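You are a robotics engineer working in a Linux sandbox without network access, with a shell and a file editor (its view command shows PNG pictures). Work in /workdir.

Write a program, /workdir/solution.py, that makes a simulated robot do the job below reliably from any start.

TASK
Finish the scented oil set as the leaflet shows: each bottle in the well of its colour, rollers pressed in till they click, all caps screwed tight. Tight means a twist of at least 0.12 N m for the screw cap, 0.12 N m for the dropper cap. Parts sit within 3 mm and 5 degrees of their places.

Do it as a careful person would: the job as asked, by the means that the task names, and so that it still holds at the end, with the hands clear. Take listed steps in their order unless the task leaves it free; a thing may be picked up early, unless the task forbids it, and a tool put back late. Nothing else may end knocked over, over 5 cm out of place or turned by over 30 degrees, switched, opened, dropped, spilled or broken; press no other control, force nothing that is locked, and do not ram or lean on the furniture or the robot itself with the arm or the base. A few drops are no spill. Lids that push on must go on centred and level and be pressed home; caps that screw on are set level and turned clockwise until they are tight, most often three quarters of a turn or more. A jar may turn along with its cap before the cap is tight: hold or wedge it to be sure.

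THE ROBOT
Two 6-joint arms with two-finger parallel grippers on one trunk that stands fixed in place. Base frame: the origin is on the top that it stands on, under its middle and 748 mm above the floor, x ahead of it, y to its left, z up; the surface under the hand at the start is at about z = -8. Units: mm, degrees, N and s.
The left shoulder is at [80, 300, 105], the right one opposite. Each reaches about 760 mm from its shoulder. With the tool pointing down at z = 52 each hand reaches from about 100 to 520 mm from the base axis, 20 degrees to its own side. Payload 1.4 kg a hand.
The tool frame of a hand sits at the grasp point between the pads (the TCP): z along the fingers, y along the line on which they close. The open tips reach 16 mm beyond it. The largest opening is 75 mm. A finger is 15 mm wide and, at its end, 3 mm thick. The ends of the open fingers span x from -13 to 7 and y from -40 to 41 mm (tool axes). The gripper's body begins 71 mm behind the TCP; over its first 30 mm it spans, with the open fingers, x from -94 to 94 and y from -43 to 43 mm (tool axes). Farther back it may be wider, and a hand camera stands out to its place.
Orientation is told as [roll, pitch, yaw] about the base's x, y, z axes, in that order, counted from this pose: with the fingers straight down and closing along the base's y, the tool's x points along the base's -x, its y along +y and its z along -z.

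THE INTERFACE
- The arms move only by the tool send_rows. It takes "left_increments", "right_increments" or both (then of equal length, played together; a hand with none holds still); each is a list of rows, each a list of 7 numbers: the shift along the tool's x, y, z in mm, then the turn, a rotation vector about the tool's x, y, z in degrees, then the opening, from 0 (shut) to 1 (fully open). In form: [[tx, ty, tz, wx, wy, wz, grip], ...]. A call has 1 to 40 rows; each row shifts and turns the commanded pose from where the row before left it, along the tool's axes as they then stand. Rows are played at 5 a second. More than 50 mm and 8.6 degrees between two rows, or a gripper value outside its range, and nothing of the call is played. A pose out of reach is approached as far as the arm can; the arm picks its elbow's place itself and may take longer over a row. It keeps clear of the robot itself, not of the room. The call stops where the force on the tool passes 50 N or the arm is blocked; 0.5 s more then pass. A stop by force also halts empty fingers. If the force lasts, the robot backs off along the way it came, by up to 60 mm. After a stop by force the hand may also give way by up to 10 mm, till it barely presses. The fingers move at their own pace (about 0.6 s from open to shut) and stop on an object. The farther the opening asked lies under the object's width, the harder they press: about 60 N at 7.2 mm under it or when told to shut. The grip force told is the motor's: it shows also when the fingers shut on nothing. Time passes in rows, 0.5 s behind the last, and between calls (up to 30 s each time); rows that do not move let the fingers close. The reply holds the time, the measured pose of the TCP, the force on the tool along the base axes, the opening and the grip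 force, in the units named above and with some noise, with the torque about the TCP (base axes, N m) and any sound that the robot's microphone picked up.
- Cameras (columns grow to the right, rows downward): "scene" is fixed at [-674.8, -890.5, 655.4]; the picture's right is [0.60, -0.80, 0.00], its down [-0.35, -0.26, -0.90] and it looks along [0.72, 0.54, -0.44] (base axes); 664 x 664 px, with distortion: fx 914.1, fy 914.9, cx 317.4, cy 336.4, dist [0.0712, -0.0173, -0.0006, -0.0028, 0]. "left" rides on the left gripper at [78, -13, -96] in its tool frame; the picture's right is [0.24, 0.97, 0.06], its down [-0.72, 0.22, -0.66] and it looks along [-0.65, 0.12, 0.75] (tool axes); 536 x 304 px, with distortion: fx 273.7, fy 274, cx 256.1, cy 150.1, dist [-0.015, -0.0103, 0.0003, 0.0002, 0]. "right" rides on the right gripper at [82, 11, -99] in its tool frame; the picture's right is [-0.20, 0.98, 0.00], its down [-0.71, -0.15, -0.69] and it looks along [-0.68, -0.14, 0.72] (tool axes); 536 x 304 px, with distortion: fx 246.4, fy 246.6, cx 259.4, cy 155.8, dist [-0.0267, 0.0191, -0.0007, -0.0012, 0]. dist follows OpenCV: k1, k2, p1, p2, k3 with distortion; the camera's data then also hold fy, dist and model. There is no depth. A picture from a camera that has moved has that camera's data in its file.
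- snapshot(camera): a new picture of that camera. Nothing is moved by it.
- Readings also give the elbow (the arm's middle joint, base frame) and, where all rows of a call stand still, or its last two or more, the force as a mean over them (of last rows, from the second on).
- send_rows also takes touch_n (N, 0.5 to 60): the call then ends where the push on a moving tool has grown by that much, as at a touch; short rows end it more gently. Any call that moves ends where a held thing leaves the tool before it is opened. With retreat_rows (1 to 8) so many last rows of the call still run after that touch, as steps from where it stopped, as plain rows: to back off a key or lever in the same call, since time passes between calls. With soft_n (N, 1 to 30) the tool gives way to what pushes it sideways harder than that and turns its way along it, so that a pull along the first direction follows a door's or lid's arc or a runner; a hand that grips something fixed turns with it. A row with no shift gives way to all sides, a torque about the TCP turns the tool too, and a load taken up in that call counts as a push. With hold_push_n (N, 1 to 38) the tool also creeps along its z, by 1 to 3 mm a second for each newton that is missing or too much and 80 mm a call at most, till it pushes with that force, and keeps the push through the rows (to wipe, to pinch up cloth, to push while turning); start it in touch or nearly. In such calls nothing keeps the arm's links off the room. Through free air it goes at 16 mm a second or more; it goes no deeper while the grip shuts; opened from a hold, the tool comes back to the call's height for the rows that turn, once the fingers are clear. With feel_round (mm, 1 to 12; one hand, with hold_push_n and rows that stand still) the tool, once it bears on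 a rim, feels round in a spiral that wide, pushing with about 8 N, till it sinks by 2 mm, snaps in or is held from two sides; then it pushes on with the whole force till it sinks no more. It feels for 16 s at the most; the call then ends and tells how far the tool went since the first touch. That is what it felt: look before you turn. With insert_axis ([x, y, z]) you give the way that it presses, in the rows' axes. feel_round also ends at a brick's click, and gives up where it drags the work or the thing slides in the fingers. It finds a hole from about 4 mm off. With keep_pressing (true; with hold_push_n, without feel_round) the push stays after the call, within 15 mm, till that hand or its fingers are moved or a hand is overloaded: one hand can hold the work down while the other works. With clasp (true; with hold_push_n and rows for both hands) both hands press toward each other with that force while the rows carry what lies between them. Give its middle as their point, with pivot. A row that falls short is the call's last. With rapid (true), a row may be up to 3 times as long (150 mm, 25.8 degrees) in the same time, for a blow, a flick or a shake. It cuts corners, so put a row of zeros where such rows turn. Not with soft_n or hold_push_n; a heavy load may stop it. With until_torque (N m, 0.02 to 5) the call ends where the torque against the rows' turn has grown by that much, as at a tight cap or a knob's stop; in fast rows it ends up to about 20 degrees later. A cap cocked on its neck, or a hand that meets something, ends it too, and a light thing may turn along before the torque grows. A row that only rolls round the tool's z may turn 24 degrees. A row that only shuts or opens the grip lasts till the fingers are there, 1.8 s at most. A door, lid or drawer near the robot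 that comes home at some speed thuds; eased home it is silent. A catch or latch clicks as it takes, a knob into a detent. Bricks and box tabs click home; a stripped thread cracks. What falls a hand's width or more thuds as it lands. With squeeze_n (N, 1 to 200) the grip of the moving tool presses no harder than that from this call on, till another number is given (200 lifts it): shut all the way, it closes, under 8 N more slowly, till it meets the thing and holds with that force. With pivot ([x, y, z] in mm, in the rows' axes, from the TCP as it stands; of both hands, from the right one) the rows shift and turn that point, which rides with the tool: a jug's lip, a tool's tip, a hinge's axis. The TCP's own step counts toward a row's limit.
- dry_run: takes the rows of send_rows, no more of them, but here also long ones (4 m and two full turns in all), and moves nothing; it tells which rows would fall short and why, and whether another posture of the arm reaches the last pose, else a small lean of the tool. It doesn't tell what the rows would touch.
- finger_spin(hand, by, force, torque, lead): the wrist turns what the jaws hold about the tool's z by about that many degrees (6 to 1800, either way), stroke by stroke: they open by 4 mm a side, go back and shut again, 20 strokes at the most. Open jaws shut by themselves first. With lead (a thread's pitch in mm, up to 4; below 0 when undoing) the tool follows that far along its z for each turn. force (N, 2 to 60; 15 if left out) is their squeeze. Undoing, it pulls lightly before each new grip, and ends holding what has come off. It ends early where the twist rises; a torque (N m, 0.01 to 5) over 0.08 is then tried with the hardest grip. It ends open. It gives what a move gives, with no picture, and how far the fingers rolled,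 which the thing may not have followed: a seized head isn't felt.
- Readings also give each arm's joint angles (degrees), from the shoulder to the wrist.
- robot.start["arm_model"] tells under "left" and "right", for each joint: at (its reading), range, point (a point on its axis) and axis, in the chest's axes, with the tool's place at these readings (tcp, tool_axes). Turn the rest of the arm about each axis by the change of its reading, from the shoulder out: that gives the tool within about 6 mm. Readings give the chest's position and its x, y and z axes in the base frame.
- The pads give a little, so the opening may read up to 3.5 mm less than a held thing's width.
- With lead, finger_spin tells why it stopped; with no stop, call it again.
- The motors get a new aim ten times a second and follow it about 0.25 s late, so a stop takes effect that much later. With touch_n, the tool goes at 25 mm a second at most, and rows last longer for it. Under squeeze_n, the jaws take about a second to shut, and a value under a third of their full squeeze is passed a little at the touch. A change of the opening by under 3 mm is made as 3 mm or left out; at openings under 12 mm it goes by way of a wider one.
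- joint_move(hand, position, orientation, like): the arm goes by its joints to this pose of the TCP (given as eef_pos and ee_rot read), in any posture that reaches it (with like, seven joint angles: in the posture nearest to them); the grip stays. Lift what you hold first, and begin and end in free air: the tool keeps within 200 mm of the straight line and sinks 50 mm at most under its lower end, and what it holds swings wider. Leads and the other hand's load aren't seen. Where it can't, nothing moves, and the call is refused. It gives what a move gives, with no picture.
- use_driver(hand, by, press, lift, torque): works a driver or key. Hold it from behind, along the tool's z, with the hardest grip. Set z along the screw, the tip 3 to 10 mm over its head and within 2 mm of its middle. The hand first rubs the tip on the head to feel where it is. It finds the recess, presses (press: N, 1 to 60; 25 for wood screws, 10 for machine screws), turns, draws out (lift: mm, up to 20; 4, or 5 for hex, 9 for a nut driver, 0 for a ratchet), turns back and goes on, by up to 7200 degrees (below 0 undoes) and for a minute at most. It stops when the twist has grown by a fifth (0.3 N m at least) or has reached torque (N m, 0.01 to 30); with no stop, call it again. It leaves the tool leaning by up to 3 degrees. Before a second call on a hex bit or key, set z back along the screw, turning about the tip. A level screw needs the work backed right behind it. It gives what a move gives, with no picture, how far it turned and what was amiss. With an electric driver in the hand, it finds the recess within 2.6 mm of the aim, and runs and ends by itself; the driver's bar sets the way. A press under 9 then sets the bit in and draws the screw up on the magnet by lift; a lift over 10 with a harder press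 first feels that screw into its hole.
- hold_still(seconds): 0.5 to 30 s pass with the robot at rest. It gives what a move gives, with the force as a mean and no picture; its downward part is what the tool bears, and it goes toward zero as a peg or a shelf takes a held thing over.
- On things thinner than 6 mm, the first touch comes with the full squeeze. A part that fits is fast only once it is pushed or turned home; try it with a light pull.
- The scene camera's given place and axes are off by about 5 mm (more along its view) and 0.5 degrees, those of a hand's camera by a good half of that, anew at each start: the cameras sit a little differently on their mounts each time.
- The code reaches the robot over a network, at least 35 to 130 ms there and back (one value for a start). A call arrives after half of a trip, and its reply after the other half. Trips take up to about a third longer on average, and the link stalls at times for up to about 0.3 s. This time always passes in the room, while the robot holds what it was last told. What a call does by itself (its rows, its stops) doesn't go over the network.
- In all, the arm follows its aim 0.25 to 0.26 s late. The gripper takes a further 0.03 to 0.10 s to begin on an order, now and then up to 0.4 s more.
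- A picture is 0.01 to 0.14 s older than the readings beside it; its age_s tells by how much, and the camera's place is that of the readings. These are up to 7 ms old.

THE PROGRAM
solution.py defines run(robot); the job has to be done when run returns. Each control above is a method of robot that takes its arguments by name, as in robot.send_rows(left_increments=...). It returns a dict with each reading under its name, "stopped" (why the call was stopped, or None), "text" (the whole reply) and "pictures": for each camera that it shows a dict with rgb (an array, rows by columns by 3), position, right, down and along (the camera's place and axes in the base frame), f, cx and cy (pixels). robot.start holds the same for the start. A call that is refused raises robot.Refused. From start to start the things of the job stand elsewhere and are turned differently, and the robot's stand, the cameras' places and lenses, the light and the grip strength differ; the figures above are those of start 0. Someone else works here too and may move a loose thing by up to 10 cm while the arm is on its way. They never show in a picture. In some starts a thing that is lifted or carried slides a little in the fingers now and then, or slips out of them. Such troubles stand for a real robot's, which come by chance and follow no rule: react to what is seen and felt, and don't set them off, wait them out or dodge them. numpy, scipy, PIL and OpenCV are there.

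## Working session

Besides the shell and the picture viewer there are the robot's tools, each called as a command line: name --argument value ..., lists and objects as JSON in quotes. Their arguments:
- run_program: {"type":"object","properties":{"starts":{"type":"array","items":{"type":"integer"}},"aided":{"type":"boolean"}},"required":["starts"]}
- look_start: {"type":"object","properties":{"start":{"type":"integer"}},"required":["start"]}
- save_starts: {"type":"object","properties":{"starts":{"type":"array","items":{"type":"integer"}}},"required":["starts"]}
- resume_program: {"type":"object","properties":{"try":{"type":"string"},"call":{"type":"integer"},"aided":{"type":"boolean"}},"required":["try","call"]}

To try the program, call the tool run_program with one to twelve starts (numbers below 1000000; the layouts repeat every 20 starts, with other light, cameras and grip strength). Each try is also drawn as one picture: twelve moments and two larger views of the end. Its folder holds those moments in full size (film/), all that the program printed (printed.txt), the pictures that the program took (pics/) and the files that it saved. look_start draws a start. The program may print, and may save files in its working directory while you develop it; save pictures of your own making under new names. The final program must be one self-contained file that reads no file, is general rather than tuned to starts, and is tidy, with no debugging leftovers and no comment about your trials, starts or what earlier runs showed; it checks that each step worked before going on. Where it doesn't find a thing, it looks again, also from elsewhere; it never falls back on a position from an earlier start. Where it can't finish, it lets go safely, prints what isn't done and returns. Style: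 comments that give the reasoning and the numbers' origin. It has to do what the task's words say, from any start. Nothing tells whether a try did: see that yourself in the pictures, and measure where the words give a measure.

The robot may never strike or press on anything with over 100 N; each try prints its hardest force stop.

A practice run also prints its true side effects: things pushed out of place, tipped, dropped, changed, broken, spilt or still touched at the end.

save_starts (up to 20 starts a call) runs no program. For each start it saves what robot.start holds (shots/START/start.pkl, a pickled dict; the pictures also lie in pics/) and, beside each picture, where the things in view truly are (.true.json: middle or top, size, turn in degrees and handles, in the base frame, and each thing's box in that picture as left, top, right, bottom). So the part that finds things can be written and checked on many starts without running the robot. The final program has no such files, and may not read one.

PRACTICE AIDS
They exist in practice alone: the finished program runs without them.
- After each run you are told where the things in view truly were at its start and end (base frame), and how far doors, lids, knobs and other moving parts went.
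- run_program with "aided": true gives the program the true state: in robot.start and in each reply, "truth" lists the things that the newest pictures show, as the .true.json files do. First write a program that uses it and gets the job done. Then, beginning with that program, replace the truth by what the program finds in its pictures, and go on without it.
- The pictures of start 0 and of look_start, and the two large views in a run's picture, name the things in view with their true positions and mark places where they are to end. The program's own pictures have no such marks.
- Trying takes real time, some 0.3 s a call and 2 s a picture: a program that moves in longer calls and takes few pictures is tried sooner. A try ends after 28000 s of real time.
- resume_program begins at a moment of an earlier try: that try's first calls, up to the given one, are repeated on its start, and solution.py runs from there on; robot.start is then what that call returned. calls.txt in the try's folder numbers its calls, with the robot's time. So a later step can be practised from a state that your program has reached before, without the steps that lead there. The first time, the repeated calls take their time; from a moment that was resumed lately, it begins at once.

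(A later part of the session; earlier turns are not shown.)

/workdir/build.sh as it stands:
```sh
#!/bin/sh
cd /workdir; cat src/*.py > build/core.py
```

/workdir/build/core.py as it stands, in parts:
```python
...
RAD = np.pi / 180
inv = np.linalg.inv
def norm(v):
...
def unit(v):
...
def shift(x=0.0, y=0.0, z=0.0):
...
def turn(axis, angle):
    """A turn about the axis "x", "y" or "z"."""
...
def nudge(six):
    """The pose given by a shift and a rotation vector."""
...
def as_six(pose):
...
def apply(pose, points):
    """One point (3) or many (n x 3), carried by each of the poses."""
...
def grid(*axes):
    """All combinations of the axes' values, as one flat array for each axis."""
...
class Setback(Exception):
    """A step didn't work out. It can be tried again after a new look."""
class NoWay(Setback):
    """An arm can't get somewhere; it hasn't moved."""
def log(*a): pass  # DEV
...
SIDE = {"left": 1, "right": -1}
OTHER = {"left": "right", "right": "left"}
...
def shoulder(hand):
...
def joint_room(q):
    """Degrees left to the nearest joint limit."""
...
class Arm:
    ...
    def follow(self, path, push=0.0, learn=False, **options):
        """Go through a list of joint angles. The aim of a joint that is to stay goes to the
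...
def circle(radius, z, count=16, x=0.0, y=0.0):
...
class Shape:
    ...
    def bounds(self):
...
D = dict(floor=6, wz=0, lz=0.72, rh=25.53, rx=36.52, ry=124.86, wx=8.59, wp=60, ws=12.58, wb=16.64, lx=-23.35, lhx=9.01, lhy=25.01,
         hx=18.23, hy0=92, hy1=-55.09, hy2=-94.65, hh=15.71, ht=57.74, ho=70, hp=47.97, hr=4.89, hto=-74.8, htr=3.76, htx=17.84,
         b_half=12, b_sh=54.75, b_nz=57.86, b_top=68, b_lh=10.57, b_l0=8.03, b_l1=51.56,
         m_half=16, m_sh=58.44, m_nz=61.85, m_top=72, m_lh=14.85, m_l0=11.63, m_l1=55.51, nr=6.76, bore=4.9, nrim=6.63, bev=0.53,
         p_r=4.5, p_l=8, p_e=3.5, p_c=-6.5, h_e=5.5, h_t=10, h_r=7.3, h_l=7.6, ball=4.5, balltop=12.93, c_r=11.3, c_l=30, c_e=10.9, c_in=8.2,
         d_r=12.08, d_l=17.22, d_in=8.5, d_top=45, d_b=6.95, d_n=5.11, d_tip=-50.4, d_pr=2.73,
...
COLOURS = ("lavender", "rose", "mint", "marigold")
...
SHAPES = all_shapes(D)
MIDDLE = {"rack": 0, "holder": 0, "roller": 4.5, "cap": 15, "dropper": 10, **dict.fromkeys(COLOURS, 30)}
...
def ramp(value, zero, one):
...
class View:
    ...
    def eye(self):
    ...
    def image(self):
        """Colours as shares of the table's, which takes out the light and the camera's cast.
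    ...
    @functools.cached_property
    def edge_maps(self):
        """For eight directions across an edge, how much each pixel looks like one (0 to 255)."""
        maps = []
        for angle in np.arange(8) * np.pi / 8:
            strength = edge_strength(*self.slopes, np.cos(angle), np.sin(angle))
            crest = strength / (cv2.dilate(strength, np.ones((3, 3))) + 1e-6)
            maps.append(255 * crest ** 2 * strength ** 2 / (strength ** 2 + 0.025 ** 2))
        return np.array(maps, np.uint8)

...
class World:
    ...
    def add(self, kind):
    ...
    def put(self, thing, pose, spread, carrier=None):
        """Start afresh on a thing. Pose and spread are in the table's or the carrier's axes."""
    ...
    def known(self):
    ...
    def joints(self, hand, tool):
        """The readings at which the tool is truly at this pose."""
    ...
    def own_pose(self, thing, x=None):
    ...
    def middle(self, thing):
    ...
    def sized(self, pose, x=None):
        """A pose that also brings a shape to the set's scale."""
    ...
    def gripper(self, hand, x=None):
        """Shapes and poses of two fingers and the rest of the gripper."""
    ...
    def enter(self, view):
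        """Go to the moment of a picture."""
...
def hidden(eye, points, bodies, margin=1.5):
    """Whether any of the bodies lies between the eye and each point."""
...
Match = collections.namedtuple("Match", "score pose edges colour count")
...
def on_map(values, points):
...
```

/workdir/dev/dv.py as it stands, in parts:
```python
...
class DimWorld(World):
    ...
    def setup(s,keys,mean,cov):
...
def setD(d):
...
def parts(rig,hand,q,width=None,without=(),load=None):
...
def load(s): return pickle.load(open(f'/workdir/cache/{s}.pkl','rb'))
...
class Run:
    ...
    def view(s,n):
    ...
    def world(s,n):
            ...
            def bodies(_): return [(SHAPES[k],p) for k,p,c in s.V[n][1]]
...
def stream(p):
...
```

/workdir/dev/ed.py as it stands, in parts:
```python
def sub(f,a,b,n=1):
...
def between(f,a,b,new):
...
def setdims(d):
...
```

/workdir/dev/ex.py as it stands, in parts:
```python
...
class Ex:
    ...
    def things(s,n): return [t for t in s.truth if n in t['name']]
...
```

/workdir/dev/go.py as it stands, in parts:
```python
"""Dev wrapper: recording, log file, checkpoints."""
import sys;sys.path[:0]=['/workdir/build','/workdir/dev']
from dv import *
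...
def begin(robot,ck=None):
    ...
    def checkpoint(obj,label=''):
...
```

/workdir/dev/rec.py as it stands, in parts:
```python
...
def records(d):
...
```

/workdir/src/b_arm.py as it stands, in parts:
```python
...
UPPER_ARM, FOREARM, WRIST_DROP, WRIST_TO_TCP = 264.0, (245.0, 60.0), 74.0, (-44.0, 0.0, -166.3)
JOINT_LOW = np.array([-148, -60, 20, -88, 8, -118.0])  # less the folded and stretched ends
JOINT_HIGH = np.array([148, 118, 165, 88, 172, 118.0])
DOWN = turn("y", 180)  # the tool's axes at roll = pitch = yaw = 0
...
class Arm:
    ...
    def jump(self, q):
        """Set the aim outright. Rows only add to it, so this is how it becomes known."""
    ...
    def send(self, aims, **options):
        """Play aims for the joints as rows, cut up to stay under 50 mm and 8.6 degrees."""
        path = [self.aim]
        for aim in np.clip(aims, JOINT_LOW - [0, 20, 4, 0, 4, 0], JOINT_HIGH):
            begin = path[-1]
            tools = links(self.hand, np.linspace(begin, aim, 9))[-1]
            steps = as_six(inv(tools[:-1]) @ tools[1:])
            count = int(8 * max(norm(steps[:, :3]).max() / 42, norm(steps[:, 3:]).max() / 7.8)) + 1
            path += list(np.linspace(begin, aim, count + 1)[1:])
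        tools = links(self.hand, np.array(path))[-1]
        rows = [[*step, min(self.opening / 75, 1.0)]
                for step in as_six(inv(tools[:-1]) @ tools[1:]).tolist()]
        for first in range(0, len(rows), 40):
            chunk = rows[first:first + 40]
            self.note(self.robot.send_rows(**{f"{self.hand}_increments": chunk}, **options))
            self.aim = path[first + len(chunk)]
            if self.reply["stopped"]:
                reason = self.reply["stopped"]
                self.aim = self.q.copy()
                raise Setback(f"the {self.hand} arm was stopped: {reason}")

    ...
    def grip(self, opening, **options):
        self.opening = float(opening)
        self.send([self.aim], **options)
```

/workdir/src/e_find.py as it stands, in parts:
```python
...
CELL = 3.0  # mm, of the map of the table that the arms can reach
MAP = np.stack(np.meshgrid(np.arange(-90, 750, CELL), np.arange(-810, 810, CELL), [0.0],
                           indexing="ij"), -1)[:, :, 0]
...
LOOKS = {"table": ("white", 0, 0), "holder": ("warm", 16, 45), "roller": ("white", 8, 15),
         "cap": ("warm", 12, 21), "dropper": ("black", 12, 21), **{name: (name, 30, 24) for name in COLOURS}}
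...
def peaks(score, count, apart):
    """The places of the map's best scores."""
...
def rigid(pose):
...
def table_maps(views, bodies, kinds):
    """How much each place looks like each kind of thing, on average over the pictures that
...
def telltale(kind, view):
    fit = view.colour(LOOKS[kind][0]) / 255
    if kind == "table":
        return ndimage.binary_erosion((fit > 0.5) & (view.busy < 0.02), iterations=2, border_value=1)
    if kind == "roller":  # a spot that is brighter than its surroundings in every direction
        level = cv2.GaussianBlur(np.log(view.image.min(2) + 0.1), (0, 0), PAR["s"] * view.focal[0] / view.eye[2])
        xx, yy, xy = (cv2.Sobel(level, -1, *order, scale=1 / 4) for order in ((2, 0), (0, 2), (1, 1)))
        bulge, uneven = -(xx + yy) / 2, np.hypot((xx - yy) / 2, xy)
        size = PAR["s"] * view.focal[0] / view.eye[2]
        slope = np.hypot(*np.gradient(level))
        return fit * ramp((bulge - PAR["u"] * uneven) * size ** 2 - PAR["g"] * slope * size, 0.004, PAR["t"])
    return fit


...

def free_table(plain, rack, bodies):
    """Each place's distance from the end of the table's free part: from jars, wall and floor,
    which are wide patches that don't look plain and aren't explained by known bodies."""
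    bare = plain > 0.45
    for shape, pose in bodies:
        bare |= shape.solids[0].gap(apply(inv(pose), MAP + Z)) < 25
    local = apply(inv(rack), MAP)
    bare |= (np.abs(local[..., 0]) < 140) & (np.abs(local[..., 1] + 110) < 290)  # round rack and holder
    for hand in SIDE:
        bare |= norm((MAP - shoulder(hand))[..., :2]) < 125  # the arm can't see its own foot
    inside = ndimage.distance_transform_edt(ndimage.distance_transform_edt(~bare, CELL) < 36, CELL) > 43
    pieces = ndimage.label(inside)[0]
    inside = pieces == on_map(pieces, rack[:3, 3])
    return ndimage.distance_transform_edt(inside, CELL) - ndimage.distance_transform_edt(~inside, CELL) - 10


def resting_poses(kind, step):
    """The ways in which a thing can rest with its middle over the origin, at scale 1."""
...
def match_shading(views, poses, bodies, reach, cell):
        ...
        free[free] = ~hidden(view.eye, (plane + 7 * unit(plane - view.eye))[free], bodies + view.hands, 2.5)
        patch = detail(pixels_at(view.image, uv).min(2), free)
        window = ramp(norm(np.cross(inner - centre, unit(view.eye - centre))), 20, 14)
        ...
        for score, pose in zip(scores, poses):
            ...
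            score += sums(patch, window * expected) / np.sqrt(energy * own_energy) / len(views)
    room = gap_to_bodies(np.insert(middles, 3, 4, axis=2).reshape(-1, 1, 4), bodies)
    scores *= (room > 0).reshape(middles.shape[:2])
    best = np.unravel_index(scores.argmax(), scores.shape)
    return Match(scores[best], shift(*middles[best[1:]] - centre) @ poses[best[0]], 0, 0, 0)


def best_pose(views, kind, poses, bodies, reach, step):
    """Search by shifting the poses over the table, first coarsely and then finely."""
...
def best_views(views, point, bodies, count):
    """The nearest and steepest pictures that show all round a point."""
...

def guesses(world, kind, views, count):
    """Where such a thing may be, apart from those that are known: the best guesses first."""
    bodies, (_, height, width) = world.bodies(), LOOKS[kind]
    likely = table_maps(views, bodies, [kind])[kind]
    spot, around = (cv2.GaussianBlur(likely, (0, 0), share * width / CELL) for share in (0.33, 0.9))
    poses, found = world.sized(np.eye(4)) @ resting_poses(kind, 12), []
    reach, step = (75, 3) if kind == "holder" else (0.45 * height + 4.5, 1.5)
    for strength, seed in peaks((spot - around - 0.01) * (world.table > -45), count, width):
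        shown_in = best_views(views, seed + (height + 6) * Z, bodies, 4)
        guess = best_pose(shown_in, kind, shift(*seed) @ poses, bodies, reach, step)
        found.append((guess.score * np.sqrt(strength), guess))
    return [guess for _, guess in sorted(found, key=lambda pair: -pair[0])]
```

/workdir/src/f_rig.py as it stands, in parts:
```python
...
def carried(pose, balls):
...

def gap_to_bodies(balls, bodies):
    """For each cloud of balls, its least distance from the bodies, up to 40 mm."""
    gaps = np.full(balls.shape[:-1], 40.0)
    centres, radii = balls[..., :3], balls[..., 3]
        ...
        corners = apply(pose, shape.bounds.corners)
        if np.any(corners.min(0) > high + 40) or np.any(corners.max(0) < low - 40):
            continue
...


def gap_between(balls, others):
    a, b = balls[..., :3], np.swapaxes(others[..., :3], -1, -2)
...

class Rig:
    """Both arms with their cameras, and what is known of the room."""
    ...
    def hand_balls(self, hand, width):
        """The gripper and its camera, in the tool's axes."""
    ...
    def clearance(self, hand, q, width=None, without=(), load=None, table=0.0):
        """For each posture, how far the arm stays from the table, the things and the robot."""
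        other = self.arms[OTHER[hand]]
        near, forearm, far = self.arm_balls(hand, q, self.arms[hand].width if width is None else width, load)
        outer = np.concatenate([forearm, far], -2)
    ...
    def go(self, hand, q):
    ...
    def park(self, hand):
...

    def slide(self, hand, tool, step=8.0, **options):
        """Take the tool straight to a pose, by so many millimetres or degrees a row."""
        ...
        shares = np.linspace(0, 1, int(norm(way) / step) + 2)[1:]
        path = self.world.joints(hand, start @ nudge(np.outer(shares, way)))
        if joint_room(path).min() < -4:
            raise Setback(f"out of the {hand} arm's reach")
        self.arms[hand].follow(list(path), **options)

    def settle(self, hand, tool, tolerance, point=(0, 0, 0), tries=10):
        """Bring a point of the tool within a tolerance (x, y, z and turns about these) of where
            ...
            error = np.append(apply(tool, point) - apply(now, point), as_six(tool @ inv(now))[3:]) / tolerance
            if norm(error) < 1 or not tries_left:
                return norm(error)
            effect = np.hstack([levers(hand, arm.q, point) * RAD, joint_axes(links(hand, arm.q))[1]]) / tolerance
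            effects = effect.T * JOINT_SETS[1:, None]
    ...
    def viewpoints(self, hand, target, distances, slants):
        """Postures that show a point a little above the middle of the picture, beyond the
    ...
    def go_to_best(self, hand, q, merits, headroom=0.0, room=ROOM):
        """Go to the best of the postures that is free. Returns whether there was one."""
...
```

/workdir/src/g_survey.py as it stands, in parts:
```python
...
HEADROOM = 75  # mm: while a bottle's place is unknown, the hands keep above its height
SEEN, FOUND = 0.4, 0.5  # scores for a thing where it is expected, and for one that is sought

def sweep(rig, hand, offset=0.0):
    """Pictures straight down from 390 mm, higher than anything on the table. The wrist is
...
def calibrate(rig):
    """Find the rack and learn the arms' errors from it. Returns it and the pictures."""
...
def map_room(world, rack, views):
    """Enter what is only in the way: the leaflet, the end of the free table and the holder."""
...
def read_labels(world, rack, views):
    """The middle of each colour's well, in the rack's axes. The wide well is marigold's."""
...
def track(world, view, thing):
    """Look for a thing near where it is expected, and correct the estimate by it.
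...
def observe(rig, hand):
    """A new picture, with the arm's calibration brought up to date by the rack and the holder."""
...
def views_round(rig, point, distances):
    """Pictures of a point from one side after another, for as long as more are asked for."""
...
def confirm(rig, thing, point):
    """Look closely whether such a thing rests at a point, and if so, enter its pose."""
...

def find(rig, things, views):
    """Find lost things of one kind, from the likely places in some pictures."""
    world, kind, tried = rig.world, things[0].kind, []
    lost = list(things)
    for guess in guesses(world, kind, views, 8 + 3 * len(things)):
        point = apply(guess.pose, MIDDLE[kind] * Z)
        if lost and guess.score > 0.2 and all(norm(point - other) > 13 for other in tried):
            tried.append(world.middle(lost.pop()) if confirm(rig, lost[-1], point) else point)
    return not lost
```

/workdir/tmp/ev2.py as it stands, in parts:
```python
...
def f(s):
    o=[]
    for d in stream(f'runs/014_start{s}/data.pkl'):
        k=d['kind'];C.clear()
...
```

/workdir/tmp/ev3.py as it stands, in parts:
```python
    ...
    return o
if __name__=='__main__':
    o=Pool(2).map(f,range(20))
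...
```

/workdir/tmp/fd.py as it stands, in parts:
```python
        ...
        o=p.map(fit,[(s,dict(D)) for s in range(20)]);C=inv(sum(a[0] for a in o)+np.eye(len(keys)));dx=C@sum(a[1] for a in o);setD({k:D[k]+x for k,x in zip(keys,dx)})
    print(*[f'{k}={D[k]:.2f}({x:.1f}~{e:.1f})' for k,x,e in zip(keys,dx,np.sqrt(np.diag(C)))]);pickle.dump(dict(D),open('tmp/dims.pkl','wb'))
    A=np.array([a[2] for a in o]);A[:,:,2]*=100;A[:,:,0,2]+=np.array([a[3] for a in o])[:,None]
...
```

```bash
cd /workdir; cat > tmp/p.py <<'E'
import sys;sys.path.insert(0,'dev')
from ed import *
between('e_find.py','    if kind == "roller":  # a spot','def free_table','''    if kind == "roller":  # a crest of brightness, some mm wide, that falls off to every side
        size = 2.7 * view.focal[0] / view.eye[2]
        level = cv2.GaussianBlur(np.log(view.image.min(2) + 0.1), (0, 0), size)
        xx, yy, xy = (cv2.Sobel(level, -1, *order, scale=size ** 2 / 4) for order in ((2, 0), (0, 2), (1, 1)))
        bulge = -(xx + yy) / 2 - np.hypot((xx - yy) / 2, xy)
        return fit * ramp(bulge - 0.4 * size * np.hypot(*np.gradient(level)), 0.004, 0.03)
    return fit


''')
sub('e_find.py','return Match(scores[best], shift(*middles','return Match(max(scores[best], 0) ** 2, shift(*middles')
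between('e_find.py','def guesses(',None,'''def guesses(world, kind, views, count):
    """Where such a thing may be, apart from those that are known: the best guesses first."""
    bodies, (_, height, width) = world.bodies(), LOOKS[kind]
    likely = table_maps(views, bodies, [kind])[kind]
    spot, around = (cv2.GaussianBlur(likely, (0, 0), share * width / CELL) for share in (0.3, 0.9))
    vacant = (room_at(MAP + height * Z, bodies) > 3) & (world.table > -45)
    poses, found = world.sized(np.eye(4)) @ resting_poses(kind, 30 if kind == "roller" else 12), []
    reach, step = (75, 3) if kind == "holder" else (0.45 * height + 4.5, 1.7)
    for strength, seed in peaks((spot - around - 0.005) * vacant, count, width):
        shown_in = best_views(views, seed + (height + 6) * Z, bodies, 4)
        guess = best_pose(shown_in, kind, shift(*seed) @ poses, bodies, reach, step)
        found.append((guess.score * strength ** 0.35, guess))
    return [guess for _, guess in sorted(found, key=lambda pair: -pair[0])]


''')
sub('e_find.py','''    room = gap_to_bodies(np.insert(middles, 3, 4, axis=2).reshape(-1, 1, 4), bodies)
    scores *= (room > 0).reshape(middles.shape[:2])
''','''    scores *= room_at(middles, bodies) > 4
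''')
sub('f_rig.py','def gap_between(','''def room_at(points, bodies):
    return gap_to_bodies(np.insert(points, 3, 0, axis=-1).reshape(-1, 1, 4), bodies).reshape(points.shape[:-1])


def gap_between(''')
sub('b_arm.py','''            if self.reply["stopped"]:
                reason = self.reply["stopped"]
                self.aim = self.q.copy()
''','''            reason = self.reply["stopped"] or next((key for key in self.reply if "out of reach" in key), None)
            if reason:
                log("STOP", [l for l in self.reply["text"].splitlines() if "reach" in l or "stop" in l])  # DEV
                self.aim = None
''')
sub('b_arm.py','''        path = [self.aim]
''','''        if self.aim is None:
            self.jump(np.clip(self.q, JOINT_LOW, JOINT_HIGH))
        path = [self.aim]
''')
sub('b_arm.py','''        self.send([self.aim], **options)''','''        self.send([self.q if self.aim is None else self.aim], **options)''')
sub('b_arm.py','''[-148, -60, 20, -88, 8, -118.0]''','''[-145, -60, 20, -86.8, 8, -116.5]''')
sub('b_arm.py','''[148, 118, 165, 88, 172, 118.0]''','''[145, 115, 165, 86.8, 172, 116.5]''')
sub('g_survey.py','SEEN, FOUND = 0.4, 0.5','SEEN, FOUND = 0.25, 0.3')
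sub('g_survey.py','8 + 3 * len(things))','24 if kind == "roller" else 10)')
sub('g_survey.py','guess.score > 0.2 and','guess.score > 0.15 and')
E
python3 tmp/p.py; ./build.sh
cat > tmp/fd2.py <<'E'
import sys;sys.path.insert(0,'dev')
from dv import *
from multiprocessing import Pool
keys='b_sh b_nz b_lh b_l0 b_l1 m_sh m_nz m_lh m_l0 m_l1 nr nrim bev p_r p_l p_e h_r h_l h_e h_t ball balltop c_r c_in c_e c_l d_r d_l d_b d_n d_tip d_pr d_top'.split()
S=(10,0,3,9,5,13,16,18)
def init(s):
    o=[]
    for d in stream(f'runs/014_start{s}/data.pkl'):
        k=d['kind']
        if not d['hit'] or (s==5 and d['views'][0].n>180): continue
        w=d['w'];V=d['views'];m=best_pose(V,k,shift(*d['p'][:2])@w.sized(np.eye(4))@resting_poses(k,10),d['bodies'],13,1.0)
        for v in V: v.__dict__.pop('edge_maps',0);v.__dict__.pop('tints',0)
        if m.score>.33: o.append([k,w,V,rigid(m.pose)])
    pickle.dump(o,open(f'cache/c{s}.pkl','wb'))
def fit(a):
    s,dd=a;setD(dd);o=load(f'c{s}');N=0;b=0;su=[]
    for it in o:
        k,w0,V,pose=it;w=pickle.loads(pickle.dumps(w0));w.__class__=DimWorld;t=w.add(k);w.put(t,pose,[3,3,0.3,0,0,10]);w.setup(keys,[D[k] for k in keys],np.eye(len(keys))*.5**2)
        for v in V[::-1]: w.enter(v);w.fit(v,{t:None},(2.5,2,1.5));su.append(w.surprise)
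        I=inv(w.cov[np.ix_(w.ds,w.ds)]);N=N+I-np.eye(len(keys))*4;b=b+I@(w.x[w.ds]-w.d0);it[3]=w.pose(t)
        it[3][2,3]=0 if k in COLOURS else w.scale*{'roller':7.5,'cap':11.5,'dropper':12.5}[k]
    pickle.dump(o,open(f'cache/c{s}.pkl','wb'));return N,b,np.median(su)
if __name__=='__main__':
    p=Pool(2);p.map(init,S)
    for it in range(4):
        o=p.map(fit,[(s,dict(D)) for s in S]);C=inv(sum(a[0] for a in o)+np.eye(len(keys))*2);dx=C@sum(a[1] for a in o);setD({k:D[k]+x for k,x in zip(keys,dx)})
    print(*[f'{k}={D[k]:.2f}({x:.1f}~{e:.1f})' for k,x,e in zip(keys,dx,np.sqrt(np.diag(C)))],np.array([a[2] for a in o]));pickle.dump({k:D[k] for k in keys},open('tmp/dims.pkl','wb'))
E
time python3 tmp/fd2.py; python3 -c "
import sys;sys.path.insert(0,'dev')
from dv import *
print(records('runs/014_start5')[0]['arm_model']['right']['range'])"
```

```text
b_sh=54.81(0.0~0.1) b_nz=57.86(-0.0~0.7) b_lh=10.05(-0.0~0.0) b_l0=7.78(0.0~0.1) b_l1=52.03(0.0~0.1) m_sh=58.09(-0.1~0.2) m_nz=61.85(-0.0~0.7) m_lh=14.22(-0.1~0.0) m_l0=10.66(-0.1~0.2) m_l1=55.27(-0.1~0.2) nr=7.03(0.0~0.1) nrim=6.75(0.0~0.0) bev=0.54(0.0~0.0) p_r=4.61(0.0~0.0) p_l=8.00(0.0~0.0) p_e=3.64(0.0~0.0) h_r=7.37(0.0~0.0) h_l=7.73(0.0~0.0) h_e=5.52(0.1~0.1) h_t=9.09(-0.2~0.0) ball=5.23(0.2~0.0) balltop=12.80(-0.1~0.1) c_r=11.41(0.0~0.0) c_in=8.54(0.0~0.0) c_e=10.61(-0.0~0.0) c_l=30.01(0.0~0.0) d_r=12.26(-0.0~0.0) d_l=17.72(0.0~0.1) d_b=7.17(0.0~0.0) d_n=5.12(0.0~0.1) d_tip=-50.11(-0.1~0.4) d_pr=2.63(-0.0~0.0) d_top=46.08(0.0~0.1) [2.23 1.46 1.44 1.92 1.76 2.26 1.67 1.58]
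[[-148.0, 173.0], [-88.0, 118.0], [0.0, 0.0], [2.0, 175.0], [-88.0, 88.0], [2.0, 178.0], [-118.0, 118.0]]
real	0m26.697s
user	0m49.815s
sys	0m1.193s
```

```bash
cd /workdir; python3 - <<'E'
import sys,pickle;sys.path.insert(0,'dev')
from ed import *
d=pickle.load(open('tmp/dims.pkl','rb'));d.update(ball=5.0,h_t=9.3,h_e=5.7,c_l=30);setdims(d)
between('g_survey.py','def find(rig',None,'''def find(rig, things, views):
    """Find lost things of one kind, from the likely places in some pictures."""
    world, kind, tried = rig.world, things[0].kind, []
    lost = [thing for thing in things if thing.anchor is None]
    for guess in guesses(world, kind, views, 24 if kind == "roller" else 10) if lost else []:
        point = apply(guess.pose, MIDDLE[kind] * Z)
        if lost and guess.score > 0.15 and len(tried) < 7 and all(norm(point - other) > 13 for other in tried):
            tried.append(world.middle(lost.pop()) if confirm(rig, lost[-1], point) else point)
    return not lost


def find_again(rig, thing):
    """Look for a thing that was moved or dropped: where it was, round there, then everywhere."""
    place = rig.world.middle(thing) * [1, 1, 0] + LOOKS[thing.kind][1] * Z
    thing.anchor = thing.carrier = None
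    return (find(rig, [thing], list(itertools.islice(views_round(rig, place, [330, 380]), 4)))
            or find(rig, [thing], sweep(rig, "left", 8) + sweep(rig, "right", 8)))


''')
sub('f_rig.py','''        other = self.arms[OTHER[hand]]
        near,''','''        if len(q) > 100:  # in batches, for memory's sake
            return np.concatenate([self.clearance(hand, half, width, without, load, table) for half in np.array_split(q, 2)])
        other = self.arms[OTHER[hand]]
        near,''')
E
cat > src/h_plan.py <<'E'
# ----------------------------------------------------------------------------------------
# Choosing grips. The small parts lie on their sides and have to end upright. The hand
# takes them leaning one way and sets them down leaning the other way.
# ----------------------------------------------------------------------------------------
Grip = collections.namedtuple("Grip", "held width opening liking")  # held: thing in tool axes
Hold = collections.namedtuple("Hold", "merit hand grip spin")  # spin: about the thing's axis
TIP_MIDDLE, TIP_HALF = (1.0, 0, D["fz"]), 4.9
# Where a thing is gripped: height on its axis, how much lower the tips reach when they
# come from above, how far past the axis when they come from the side, and the radius there.
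GRIP_PLACES = {"roller": (3.9, 2.7, 5.2, D["h_r"]), "cap": (19, 7, 8, D["c_r"]), "dropper": (9, 4.5, 8.5, D["d_r"]),
               **dict.fromkeys(COLOURS, (46, 8, 8, D["b_half"])), "marigold": (49, 8, 10, D["m_half"])}
RISE = 50  # mm that the hand comes straight down, and goes straight up again
LEANS = [0, 15, 30, 40, 46, 52, 58, 64, 72, 90, 105, 120, 135, 180]  # DEV


def side_grip(kind, scale, lean, slack):
    """The pads on opposite sides, with the thing's top leaning toward the camera."""
    height, lower, bite, radius = np.multiply(GRIP_PLACES[kind], scale)
    sine, cosine = np.sin(lean * RAD), np.cos(lean * RAD)
    past = (bite - TIP_HALF) * sine + TIP_HALF * (1 - abs(cosine)) * np.sign(sine)
    held = shift(*TIP_MIDDLE) @ turn("y", 180 - lean) @ shift(past, 0, lower * cosine - height)
    return Grip(held, 2 * radius, 2 * radius + slack, slack / 4 - abs(lean) / 40 * (kind in COLOURS))


def all_grips(kind, scale):
    leans = sorted({sign * lean for lean in LEANS for sign in (1, -1)})[1:]
    grips = [side_grip(kind, scale, lean, slack) for lean in leans for slack in (11, 5)]
    if kind in ("roller", "cap"):  # end to end, for one that lies along a wall
        low, high = scale * np.sort(SHAPES[kind].bounds.corners[:, 2])[[0, -1]]
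        pads = shift(*TIP_MIDDLE) @ shift(z=-scale * GRIP_PLACES[kind][2])
        grips += [Grip(pads @ turn("x", side) @ shift(z=-(low + high) / 2), high - low, high - low + slack, slack / 4 - 2)
                  for side in (90, -90) for slack in (11, 5)]
    return grips


def holds(rig, thing, pose, grips, rise=RISE):
    """For each hand and grip, the best way to hold a thing at a pose and to lift it from there.
    The merit counts room for the hand, room for the joints and jaws that close level."""
    world, best = rig.world, {}
    spins = turn("z", np.arange(0, 360, 90 if thing.kind in COLOURS else 10))
    tools = pose @ spins @ inv([grip.held for grip in grips])[:, None]
    tools = shift(z=[0, 10, rise / 2, rise])[:, None, None] @ tools
    skew = np.abs(tools[0, ..., 2, 1])
    for hand in SIDE:
        q = world.joints(hand, tools)
        room = np.minimum(joint_room(q[:2]).min(0), joint_room(q[2:]).min(0) + 8)
        # The other camera tells most if it can look along the line on which the jaws close.
        facing = np.abs(tools[0, ..., :3, 1] @ unit(shoulder(OTHER[hand]) - pose[:3, 3]))
        merits = np.minimum(room, 16) / 8 - 8 * skew + facing * (pose[2, 2] > 0.9) - np.abs(q[0, ..., 4] - 90) / 90
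        for index, grip in enumerate(grips):
            balls = carried(tools[0, index], rig.hand_balls(hand, grip.opening))
            usable = np.nonzero((room[index] > 1) & (skew[index] < 0.4) & (tools[0, index, :, 2, 2] < -0.2)
                                & ((balls[..., 2] - balls[..., 3]).min(1) > 0.3))[0]
            if len(usable):
                gaps = rig.clearance(hand, q[:, index, usable].reshape(-1, 6), grip.opening, [thing], table=-4)
                gaps = gaps.reshape(4, -1).min(0)
                merit = np.where(gaps > 0.8, merits[index, usable] + 2 * np.log(np.clip(gaps, 0.8, 9)), -np.inf)
                if merit.max() > -np.inf:
                    best[hand, index] = Hold(merit.max(), hand, grip, spins[usable[merit.argmax()]])
    return best


def best_carry(first, second):
    """The best grip that serves at two poses: its merit and its two holds, or None."""
    pairs = [(min(a.merit, b.merit) + (a.merit + b.merit) / 4 + a.grip.liking, a, b)
             for key, a in first.items() if (b := second.get(key))]
    return max(pairs, key=lambda pair: pair[0], default=None)


def spare_places(rig, thing, goal):
    """Poses on open table where a thing can be put down for a new grip, the likeliest first:
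    near the way to its goal, and with its lower end away from the arm that takes it there."""
    world, random = rig.world, np.random.default_rng(len(rig.world.x))
    places = np.stack(grid(np.arange(120, 481, 30), np.arange(-540, 541, 30), [0]), 1)
    room = np.minimum(room_at(places + 10 * Z, world.bodies([thing]), 90), on_map(world.table, places) - 50)
    rests = [rigid(rest) for rest in world.sized(np.eye(4)) @ resting_poses(thing.kind, 30)
             if abs(rest[2, 2] / world.scale - (thing.kind in COLOURS)) < 0.1]
    place, rest = grid(np.nonzero(room > (72 if thing.kind == "dropper" else 42))[0], range(len(rests)))
    poses, places = shift(*places[place].T) @ np.array(rests)[rest], places[place]
    first, last = (min(map(shoulder, SIDE), key=lambda foot: norm(foot - pose[:3, 3])) for pose in (world.pose(thing), goal))
    stretch = np.maximum(norm(places - first) - 420, 0) + np.maximum(np.abs(norm(places - last) - 360) - 80, 0)
    merits = (room[place] / 30 + 1.5 * np.sum(poses[:, :3, 2] * unit(last - places), 1) - stretch / 40
              - norm(places - goal[:3, 3]) / 400 + 1.5 * random.random(len(poses)))
    return poses[np.argsort(-merits)[:30]]


def plan_carry(rig, thing, goal, entry):
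    """The holds for taking a thing and putting it down, and where it is put: at its goal
    (None), or at a spare place if no grip serves both here and there."""
    grips = all_grips(thing.kind, rig.world.scale)
    here, there = holds(rig, thing, rig.world.pose(thing), grips), holds(rig, thing, goal, grips, entry + 25)
    direct = best_carry(here, there)
    plans = [(*direct, None)] if direct else []
    for pose in spare_places(rig, thing, goal) if here else []:
        if plans and max(plan[0] for plan in plans) > GOOD_ENOUGH:
            break
        between = holds(rig, thing, pose, grips)
        first, second = best_carry(here, between), best_carry(between, there)
        if first:
            plans.append((min(first[0], second[0] if second else -20) - 2, *first[1:], pose))
    if not plans:
        raise NoWay(f"no grip on the {thing.kind}")
    best = max(plans, key=lambda plan: plan[0])
    log("plan", thing.kind, best[0], best[1].hand, "lean", round(np.arctan2(best[1].grip.held[0, 2], -best[1].grip.held[2, 2]) / RAD), "slack", round(best[1].grip.opening - best[1].grip.width), "w", round(best[1].grip.width), best[1].merit, best[2].merit, len(plans), None if best[3] is None else best[3][:2, 3])  # DEV
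    return best[1:]


GOOD_ENOUGH = 7.5


E
sed -i 's/^def gap_to_bodies(balls, bodies):/def gap_to_bodies(balls, bodies, most=40.0):/; s/from the bodies, up to 40 mm\./from the bodies, up to a limit./; s/np.full(balls.shape\[:-1\], 40.0)/np.full(balls.shape[:-1], float(most))/; s/high + 40) or np.any(corners.max(0) < low - 40)/high + most) or np.any(corners.max(0) < low - most)/; s/^def room_at(points, bodies):/def room_at(points, bodies, most=40.0):/; s/reshape(-1, 1, 4), bodies).reshape(points/reshape(-1, 1, 4), bodies, most).reshape(points/' src/f_rig.py
cat > src/i_skill.py <<'E'
# ----------------------------------------------------------------------------------------
# Taking things and putting them down.
# ----------------------------------------------------------------------------------------
CARRY_SQUEEZE = 25  # N
# Where a thing goes: a pose in its host's axes, and the height over it at which the two meet.
Seat = collections.namedtuple("Seat", "host offset entry")


class Lost(Setback):
    """A thing isn't where it was: it has been moved, or it has slipped from the fingers."""

    def __init__(self, thing):
        super().__init__(f"the {thing.kind} isn't where it was")
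        self.thing = thing


def seat_pose(world, seat):
    return world.pose(seat.host) @ seat.offset


def approach(rig, thing, hold):
    """Bring the open fingers down round a thing, with a look at it at every stage."""
    world, hand = rig.world, hold.hand

    def tool(height):
        return shift(z=height) @ world.pose(thing) @ hold.spin @ inv(hold.grip.held)

    top = apply(world.sized(world.pose(thing)), thing.shape.bounds.corners)[:, 2].max()
    clear = top - apply(tool(0), TIP_MIDDLE)[2] + 9
    rig.park(OTHER[hand])
    rig.go(hand, rig.nearest_posture(hand, tool(clear + 25)))
    rig.arms[hand].grip(hold.grip.opening)
    for height in (clear, 0):
        score = track(world, observe(rig, hand), thing)
        if score is not None and score < SEEN:
            raise Lost(thing)
        if not height:
            rig.settle(hand, tool(clear), (1.5, 1.5, 3, 2, 2, 2), TIP_MIDDLE)
        rig.slide(hand, tool(height + 1.5), 5)
    track(world, observe(rig, hand), thing)
    rig.settle(hand, tool(0), (0.9, 0.9, 0.8, 1.5, 1.5, 1.5), TIP_MIDDLE)


def pick_up(rig, thing, hold):
    world, hand, arm = rig.world, hold.hand, rig.arms[hold.hand]
    approach(rig, thing, hold)
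    arm.grip(0, squeeze_n=CARRY_SQUEEZE)
    log("gripped", arm.width, hold.grip.width, arm.squeeze)  # DEV
    if not -5 < arm.width - hold.grip.width < 1.5:
        raise Lost(thing)
    # The pads centre and square the thing. In their own plane it stays as it was.
    pads = shift(*TIP_MIDDLE)
    off = as_six(inv(world.tool(hand) @ pads) @ world.pose(thing) @ hold.spin @ inv(hold.grip.held) @ pads)
    held = pads @ nudge(off * [1, 0, 1, 0, 1, 0]) @ inv(pads) @ hold.grip.held
    world.put(thing, held, IN_HAND, hand)
    rig.slide(hand, shift(z=RISE + 20) @ world.tool(hand))
    track(world, observe(rig, hand), thing)  # DEV


IN_HAND = [1.2, 0.25, 1.2, 0.7, 3, 0.7]


def watch(rig, hand, point):
    """Bring the other camera to where it sees a point under this hand, best along the line on
    which the jaws close: it then shows just what the hand's own camera can't tell."""
    world, other = rig.world, OTHER[hand]
    q, eyes = rig.viewpoints(other, point, [190, 230, 280, 340, 420, 520], [40, 52, 64, 74])
    bodies = world.bodies([thing for thing in world.known() if norm((world.middle(thing) - point)[:2]) < 12])
    shown = np.mean([~hidden(spot, eyes, bodies + world.gripper(hand), 0) for spot in point + circle(7, 0, 6)], 0)
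    sight = np.abs(unit(eyes - point) @ world.tool(hand)[:3, 1])
    return rig.go_to_best(other, q, 8 * shown + 4 * sight - norm(eyes - point) / 50 - norm(q - rig.arms[other].q) / 200, room=25)


def put_down(rig, thing, hold, seat):
    """Line a held thing up over its seat and lower it till it bears. Returns its height over the seat."""
    world, hand = rig.world, hold.hand
    foot = world.scale * thing.shape.bounds.corners[:, 2].min() * Z

    def tool(height):
        return shift(z=height) @ seat_pose(world, seat) @ hold.spin @ inv(world.own_pose(thing))

    def height():
        return world.pose(thing)[2, 3] - seat_pose(world, seat)[2, 3]

    rig.go(hand, rig.nearest_posture(hand, tool(seat.entry + 25)))
    rig.slide(hand, tool(seat.entry + 9), 5)
    cameras = [hand] + [OTHER[hand]] * watch(rig, hand, apply(world.pose(thing), foot))
    world.put(thing, world.own_pose(thing), IN_HAND, hand)
    for _ in range(4):
        for camera in cameras:
            view = observe(rig, camera)
            if seat.host.kind != "rack":
                track(world, view, seat.host)
            track(world, view, thing)
        before = rig.arms[hand].q
        rig.settle(hand, tool(seat.entry + 3), (0.45, 0.45, 1.5, 1.5, 1.5, 1.2), apply(world.own_pose(thing), foot))
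        if rig.arms[hand].q is before:
            break
    checkpoint(rig, "hover " + thing.kind)  # DEV
    while True:
        before = height()
        rig.slide(hand, tool(before - 5), 1.7)
        log("  lower", height(), apply(inv(seat_pose(world, seat)) @ world.pose(thing), foot)[:2], rig.arms[hand].force, rig.arms[hand].sounds)  # DEV
        if height() > before - 1.5 or height() < -4:
            break
    for camera in cameras:  # DEV
        track(world, observe(rig, camera), thing)  # DEV
    return height()


def let_go(rig, hand):
    world, arm, thing = rig.world, rig.arms[hand], rig.load(hand)
    arm.follow([arm.q])  # no longer pressing, or the hand would sink as it opens
    if thing:
        world.put(thing, world.pose(thing), [1, 1, 1.5, 3, 3, 3])
    arm.grip(arm.width + 9)
    rig.slide(hand, shift(z=RISE) @ world.tool(hand), 6)


E
python3 - <<'E'
import sys;sys.path.insert(0,'dev')
from ed import *
sub('f_rig.py','''    def slide(self''','''    def nearest_posture(self, hand, tool):
        """The posture for a tool pose. Where the wrist can't bend that far, the tool leans outward."""
        q = self.world.joints(hand, tool)
        for _ in range(6):
            over = np.nan_to_num(np.maximum(q[..., 3] - JOINT_HIGH[3] + 0.5, 0))
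            hinge = shift(*np.moveaxis(tool[..., :3, 3], -1, 0)) @ turn("z", q[..., 0])
            tool = hinge @ turn("y", -0.55 * over) @ inv(hinge) @ tool
            q = self.world.joints(hand, tool)
        if np.min(joint_room(q)) < -3:
            raise NoWay(f"out of the {hand} arm's reach")
        return q

    def slide(self''')
sub('f_rig.py','''        path = self.world.joints(hand, start @ nudge(np.outer(shares, way)))
        if joint_room(path).min() < -4:
            raise Setback(f"out of the {hand} arm's reach")
''','''        path = self.nearest_posture(hand, start @ nudge(np.outer(shares, way)))
''')
sub('f_rig.py','''            if norm(error) < 1 or not tries_left:
''','''            if norm(error) < 1 or not tries_left:
                log("  settle", tries - tries_left, error * tolerance)  # DEV
''')
E
./build.sh
cat > solution.py <<'E'
import sys;sys.path[:0]=['/workdir/build','/workdir/dev']
from go import *
def run(robot):
    t=time.time();r=begin(robot);rig=Rig(r);w=rig.world
    rig.rack,views=calibrate(rig);map_room(w,rig.rack,views);rig.wells=read_labels(w,rig.rack,views)
    rig.parts={k:[w.add(k) for _ in range(n)] for k,n in (*[(c,1) for c in COLOURS],('cap',3),('dropper',1),('roller',3))}
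    for k,T in rig.parts.items():
        if not find(rig,T,views): print('MISS',k)
    rig.park('left');rig.park('right');core.checkpoint(rig,'survey')
    for c in COLOURS:
        b=rig.parts[c][0];seat=Seat(rig.rack,shift(*w.scale*rig.wells[c]),w.scale*19.5)
        for k in range(3):
          try:
            a,z,spare=plan_carry(rig,b,seat_pose(w,seat),seat.entry)
            pick_up(rig,b,a);h=put_down(rig,b,z,seat if spare is None else Seat(rig.rack,inv(w.pose(rig.rack))@spare,0));print(c,round(h,1),end='; ')
            if h>8: return
            let_go(rig,a.hand);track(w,observe(rig,OTHER[a.hand]),b);rig.park(OTHER[a.hand]);rig.park(a.hand)
            if spare is None: break
          except Lost as e:
            print(e);b.carrier=None;let_go(rig,a.hand);find_again(rig,b);rig.park('left');rig.park('right')
        core.checkpoint(rig,c)
    print(round(time.time()-t),r.n)
E
```

```text
(no output)
```

run_program --starts '[10,0,3]' --aided true

```text
start 10: the program ran to its end; ended at 549 s after 378 calls; force stops 0; side effects: none; picture: runs/015_start10/film.png
truly, at the start (base frame, mm): lavender oil bottle middle [255.0, 235.0, 27.0], turned 10.0 degrees; rose oil bottle middle [319.0, 339.0, 27.0], turned 52.0 degrees; mint oil bottle middle [399.0, 252.0, 27.0], turned 139.0 degrees; marigold oil bottle middle [455.0, 400.0, 28.0], turned -13.0 degrees; roller insert middle [247.0, -318.0, 1.0], turned 64.0 degrees; screw cap middle [282.0, -129.0, 5.0], turned -19.0 degrees; roller insert middle [273.0, -78.0, 1.0], turned -137.0 degrees; screw cap middle [206.0, 87.0, 5.0], turned -159.0 degrees; roller insert middle [224.0, -81.0, 1.0], turned 156.0 degrees; screw cap middle [453.0, -19.0, 5.0], turned -117.0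 degrees; dropper cap middle [427.0, -319.0, 6.0], turned -45.0 degrees; leaflet middle [618.0, 139.0, 131.0], turned -86.0 degrees; lavender jar middle [618.0, -433.0, 57.0], turned -55.0 degrees; mint jar middle [703.0, -341.0, 68.0], turned -145.0 degrees; camomile jar middle [672.0, 576.0, 68.0], turned -111.0 degrees
truly, at the end (base frame, mm): lavender oil bottle middle [312.0, 189.0, 32.0], turned -1.0 degrees; rose oil bottle middle [313.0, 133.0, 32.0], turned 89.0 degrees; mint oil bottle middle [311.0, 75.0, 32.0], turned -180.0 degrees; marigold oil bottle middle [311.0, 19.0, 34.0], turned -1.0 degrees; roller insert middle [247.0, -318.0, 1.0], turned 64.0 degrees; screw cap middle [282.0, -129.0, 5.0], turned -19.0 degrees; roller insert middle [273.0, -78.0, 1.0], turned -137.0 degrees; screw cap middle [206.0, 87.0, 5.0], turned -159.0 degrees; roller insert middle [224.0, -81.0, 1.0], turned 156.0 degrees; screw cap middle [453.0, -19.0, 5.0], turned -117.0 degrees; dropper cap middle [427.0, -319.0, 6.0], turned -45.0 degrees; lavender jar middle [618.0, -433.0, 57.0], turned -55.0 degrees
lavender -0.9; rose -0.1; mint -0.4; marigold 0.7; 457 378

start 0: the program crashed; ended at 419 s after 260 calls; force stops 0; side effects: none; picture: runs/015_start0/film.png
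truly, at the start (base frame, mm): lavender oil bottle middle [445.0, -69.0, 25.0], turned -160.0 degrees; rose oil bottle middle [180.0, -6.0, 25.0], turned -168.0 degrees; mint oil bottle middle [222.0, 9.0, 25.0], turned -88.0 degrees; marigold oil bottle middle [388.0, 117.0, 27.0], turned -35.0 degrees; screw cap middle [122.0, -543.0, 3.0], turned 76.0 degrees; roller insert middle [416.0, -208.0, -1.0], turned -83.0 degrees; screw cap middle [310.0, -224.0, 3.0], turned -91.0 degrees; roller insert middle [221.0, -379.0, -1.0], turned -42.0 degrees; screw cap middle [203.0, -531.0, 3.0], turned -143.0 degrees; dropper cap middle [335.0, -338.0, 4.0], turned -168.0 degrees; leaflet middle [561.0, -281.0, 133.0], turned -109.0 degrees; camomile jar middle [712.0, 309.0, 67.0], turned -70.0 degrees; mint jar middle [559.0, -597.0, 67.0], turned -170.0 degrees
truly, at the end (base frame, mm): lavender oil bottle middle [298.0, -24.0, 31.0], turned -104.0 degrees; rose oil bottle middle [160.0, 27.0, 4.0], turned 55.0 degrees; mint oil bottle middle [227.0, 9.0, 25.0], turned -88.0 degrees; marigold oil bottle middle [388.0, 117.0, 27.0], turned -35.0 degrees; screw cap middle [122.0, -543.0, 3.0], turned 76.0 degrees; roller insert middle [416.0, -208.0, -1.0], turned -83.0 degrees; screw cap middle [310.0, -224.0, 3.0], turned -91.0 degrees; roller insert middle [221.0, -379.0, -1.0], turned -42.0 degrees; screw cap middle [203.0, -531.0, 3.0], turned -143.0 degrees; dropper cap middle [335.0, -338.0, 4.0], turned -168.0 degrees
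MISS cap
MISS roller
lavender -0.2; Traceback (most recent call last):
  File "<frozen runpy>", line 203, in _run_module_as_main
  File "<frozen runpy>", line 88, in _run_code
  File "solution.py", line 15, in run
    pick_up(rig,b,a);h=put_down(rig,b,z,seat if spare is None else Seat(rig.rack,inv(w.pose(rig.rack))@spare,0));print(c,round(h,1),end='; ')
    ~~~~~~~^^^^^^^^^
  File "/workdir/build/core.py", line 1755, in pick_up
    rig.slide(hand, shift(z=RISE + 20) @ world.tool(hand))
    ~~~~~~~~~^^^^^^^^^^^^^^^^^^^^^^^^^^^^^^^^^^^^^^^^^^^^^
  File "/workdir/build/core.py", line 1348, in slide
    self.arms[hand].follow(list(path), **options)
    ~~~~~~~~~~~~~~~~~~~~~~^^^^^^^^^^^^^^^^^^^^^^^
  File "/workdir/build/core.py", line 264, in follow
    self.send(aims, **options)
    ~~~~~~~~~^^^^^^^^^^^^^^^^^
  File "/workdir/build/core.py", line 253, in send
    raise Setback(f"the {self.hand} arm was stopped: {reason}")
core.Setback: the right arm was stopped: stopped in row 7 (right hand): the held thing left the tool; the commanded pose is now the measured one

start 3: the program ran to its end; ended at 575 s after 387 calls; force stops 0; side effects: scent mint is still touched; picture: runs/015_start3/film.png
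truly, at the start (base frame, mm): lavender oil bottle middle [404.0, 75.0, 30.0], turned -34.0 degrees; rose oil bottle middle [507.0, 371.0, 30.0], turned -45.0 degrees; mint oil bottle middle [284.0, 151.0, 30.0], turned -83.0 degrees; marigold oil bottle middle [195.0, 109.0, 32.0], turned -91.0 degrees; roller insert middle [431.0, -180.0, 4.0], turned 157.0 degrees; screw cap middle [422.0, -70.0, 8.0], turned -55.0 degrees; roller insert middle [513.0, 9.0, 4.0], turned 23.0 degrees; screw cap middle [233.0, -187.0, 8.0], turned -13.0 degrees; roller insert middle [252.0, 108.0, 4.0], turned -117.0 degrees; screw cap middle [231.0, 46.0, 8.0], turned 73.0 degrees; dropper cap middle [337.0, -124.0, 9.0], turned 139.0 degrees; mint jar middle [686.0, -288.0, 68.0], turned -154.0 degrees; lavender jar middle [642.0, -456.0, 60.0], turned -39.0 degrees; leaflet middle [649.0, 26.0, 128.0], turned -89.0 degrees
truly, at the end (base frame, mm): lavender oil bottle middle [346.0, 212.0, 36.0], turned -2.0 degrees; rose oil bottle middle [343.0, 153.0, 36.0], turned -2.0 degrees; mint oil bottle middle [342.0, 96.0, 55.0], turned -92.0 degrees; marigold oil bottle middle [195.0, 109.0, 32.0], turned -91.0 degrees; screw cap middle [422.0, -70.0, 8.0], turned -55.0 degrees; roller insert middle [513.0, 9.0, 4.0], turned 23.0 degrees; screw cap middle [233.0, -187.0, 8.0], turned -13.0 degrees; roller insert middle [252.0, 108.0, 4.0], turned -117.0 degrees; screw cap middle [231.0, 46.0, 8.0], turned 73.0 degrees; dropper cap middle [337.0, -124.0, 9.0], turned 139.0 degrees; leaflet middle [649.0, 26.0, 128.0], turned -89.0 degrees; mint jar middle [686.0, -288.0, 68.0], turned -154.0 degrees
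lavender -0.2; rose -0.1; mint 19.2;
```

```bash
cd /workdir; cat > dev/lg <<'E'
#!/bin/sh
# lg run from to [pattern]
awk -v a=$2 -v b=$3 '$1>=a && $1<=b' /workdir/runs/$1/log.txt | grep -E "${4:-.}" | sed -E 's/ +/ /g; s/\[ /[/g; s/ \]/]/g; s/([^0-9])0\.([0-9])/\1.\2/g; s/track //' | cut -c1-150
E
chmod +x dev/lg; grep CHECK runs/015_start3/log.txt; dev/lg 015_start3 320 390; echo; dev/lg 015_start0 115 260 'confirm (cap|roller)|plan|grip'
```

```text
188 CHECKPOINT survey real 268 cpu 47
255 CHECKPOINT hover lavender real 329 cpu 49
269 CHECKPOINT lavender real 345 cpu 50
336 CHECKPOINT hover rose real 405 cpu 52
351 CHECKPOINT rose real 426 cpu 52
383 CHECKPOINT hover mint real 454 cpu 54
324 settle 10 [.75 .22 1.78 -.97 -1.18 .04]
325 left rose [.44 .53 .71] 186 0 [0. -.03 .01 -.02 -.01 -.06]
326 right rose [.35 .6 .34] 129 1 [.07 -.02 -.04 -.01 0. -.07]
336 settle 10 [-.08 -.07 .69 -.93 -.9 .47]
336 CHECKPOINT hover rose real 405 cpu 52
337 lower 17.83 [.7 -.23] [2.1 -1.3 .2] []
338 lower 14.04 [.04 .04] [.1 .1 .7] []
339 lower 11.24 [.56 -.08] [.4 .4 .9] []
340 lower 8.04 [.09 -.55] [.4 -.7 .8] []
341 lower 4.61 [.94 .71] [-.1 -.4 -.1] []
342 lower 1.11 [.49 .37] [-.5 -1. .4] []
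343 lower .0 [.54 -.61] [.5 -.8 3.6] []
344 left rose [.44 .52 .74] 124 0 [.01 -0. -0. -0. -0. -.02]
345 right rose [.33 .55 .35] 77 0 [.06 -.02 -.04 -.01 -0. -.06]
349 right rose [.31 .51 .38] 122 1 [-.25 -.33 .41 1.51 -.04 1.15]
351 CHECKPOINT rose real 426 cpu 52
351 plan mint 13.58 left lean 0 slack 11 w 23 7.22 7.22 1 None
354 left mint [.32 .44 .52] 243 0 [.08 -.03 -.02 0. 0. .01]
356 left mint [.31 .43 .52] 224 0 [.01 -.01 -.01 0. 0. -.08]
357 settle 1 [1.25 -.1 -.98 -.17 -.69 .33]
359 left mint [.32 .44 .52] 215 0 [0. -.01 0. 0. 0. .03]
362 settle 3 [-.61 .06 -.16 .02 -.45 -.05]
363 gripped 22.8 23.26 21.0
365 left mint [.41 .51 .65] 171 2 [1.54 -.03 -.5 .06 -2.22 -.13]
369 left mint [.39 .49 .62] 174 2 [-.68 -.04 .6 .02 2.5 -.43]
370 right mint [.39 .49 .66] 165 1 [.14 -.03 .57 -.01 -.17 .05]
373 settle 3 [.15 -.21 .65 .39 -.49 -.12]
374 left mint [.38 .49 .62] 170 1 [-.06 -.03 -0. -.07 .05 -.09]
375 right mint [.39 .47 .69] 164 2 [.17 .01 -.22 -.01 0. .07]
381 settle 6 [.07 -.24 .48 .35 -.51 .29]
382 left mint [.38 .49 .62] 170 0 [-.03 -.01 -0. -.02 .03 -.04]
383 right mint [.41 .5 .68] 165 1 [.26 -.07 .12 -.02 -.08 .05]
383 settle 0 [-.17 -.15 .38 .38 -.46 .28]
383 CHECKPOINT hover mint real 454 cpu 54
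384 lower 19.67 [2.96 .25] [2.8 -1.6 3.6] []
385 lower 19.5 [2.29 -.33] [3.3 -1.2 2.1] []
386 left mint [.38 .48 .62] 170 0 [-.01 -.01 0. -.01 .01 -.04]
387 right mint [.39 .5 .6] 165 0 [.02 -.01 .01 0. -.03 .01]

144 confirm cap [196.8 -529.7 11.11] [.45 .56 .65] 97 [-1. -2. 0.] 38
146 confirm cap [196.8 -529.7 11.11] [.4 .53 .56] 196 [-.4 -1. 0.] 38
148 confirm cap [196.8 -529.7 11.11] [.45 .55 .66] 337 [-.4 -1. 0.] 38
150 confirm cap [117. -542.4 11.11] [.48 .59 .67] 103 [-.6 -1. -0.] -104
152 confirm cap [117. -542.4 11.11] [.53 .61 .78] 245 [-.6 -1. -0.] -104
154 confirm cap [117. -542.4 11.11] [.55 .61 .81] 351 [-.6 -1. -0.] -104
156 confirm cap [300. -223.1 11.11] [.43 .51 .7] 104 [1. 0. -0.] -90
158 confirm cap [300. -223.1 11.11] [.27 .58 .21] 232 [1.4 0. -0.] 90
166 confirm roller [181.72 -247.72 7.18] [.45 0. 0.] 0 [3.75 -.75 0.] -70
168 confirm roller [181.72 -247.72 7.18] [.49 0. 0.] 0 [.75 -1.5 0.] -170
170 confirm roller [181.72 -247.72 7.18] [.45 0. 0.] 0 [.75 -1.5 0.] -170
172 confirm roller [405. -202.72 7.18] [.66 0. 0.] 0 [1.5 -.75 -0.] 80
174 confirm roller [405. -202.72 7.18] [.53 0. 0.] 0 [1.5 -.75 -0.] 90
176 confirm roller [405. -202.72 7.18] [.46 0. 0.] 0 [0. -.75 -0.] 100
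178 confirm roller [211.28 -378. 7.18] [.22 0. 0.] 0 [0. -.75 0.] 150
180 confirm roller [597.9 -691.65 7.18] [.25 0. 0.] 0 [3. 12.75 0.] 60
182 confirm roller [597.9 -691.65 7.18] [.14 0. 0.] 0 [-3. -12. 0.] 60
183 plan lavender 13.01 right lean -15 slack 11 w 23 7.25 7.06 1 None
193 gripped 23.1 23.37 23.8
248 plan rose 13.45 right lean 0 slack 11 w 23 7.33 7.1 1 None
259 gripped 23.1 23.37 22.8
```

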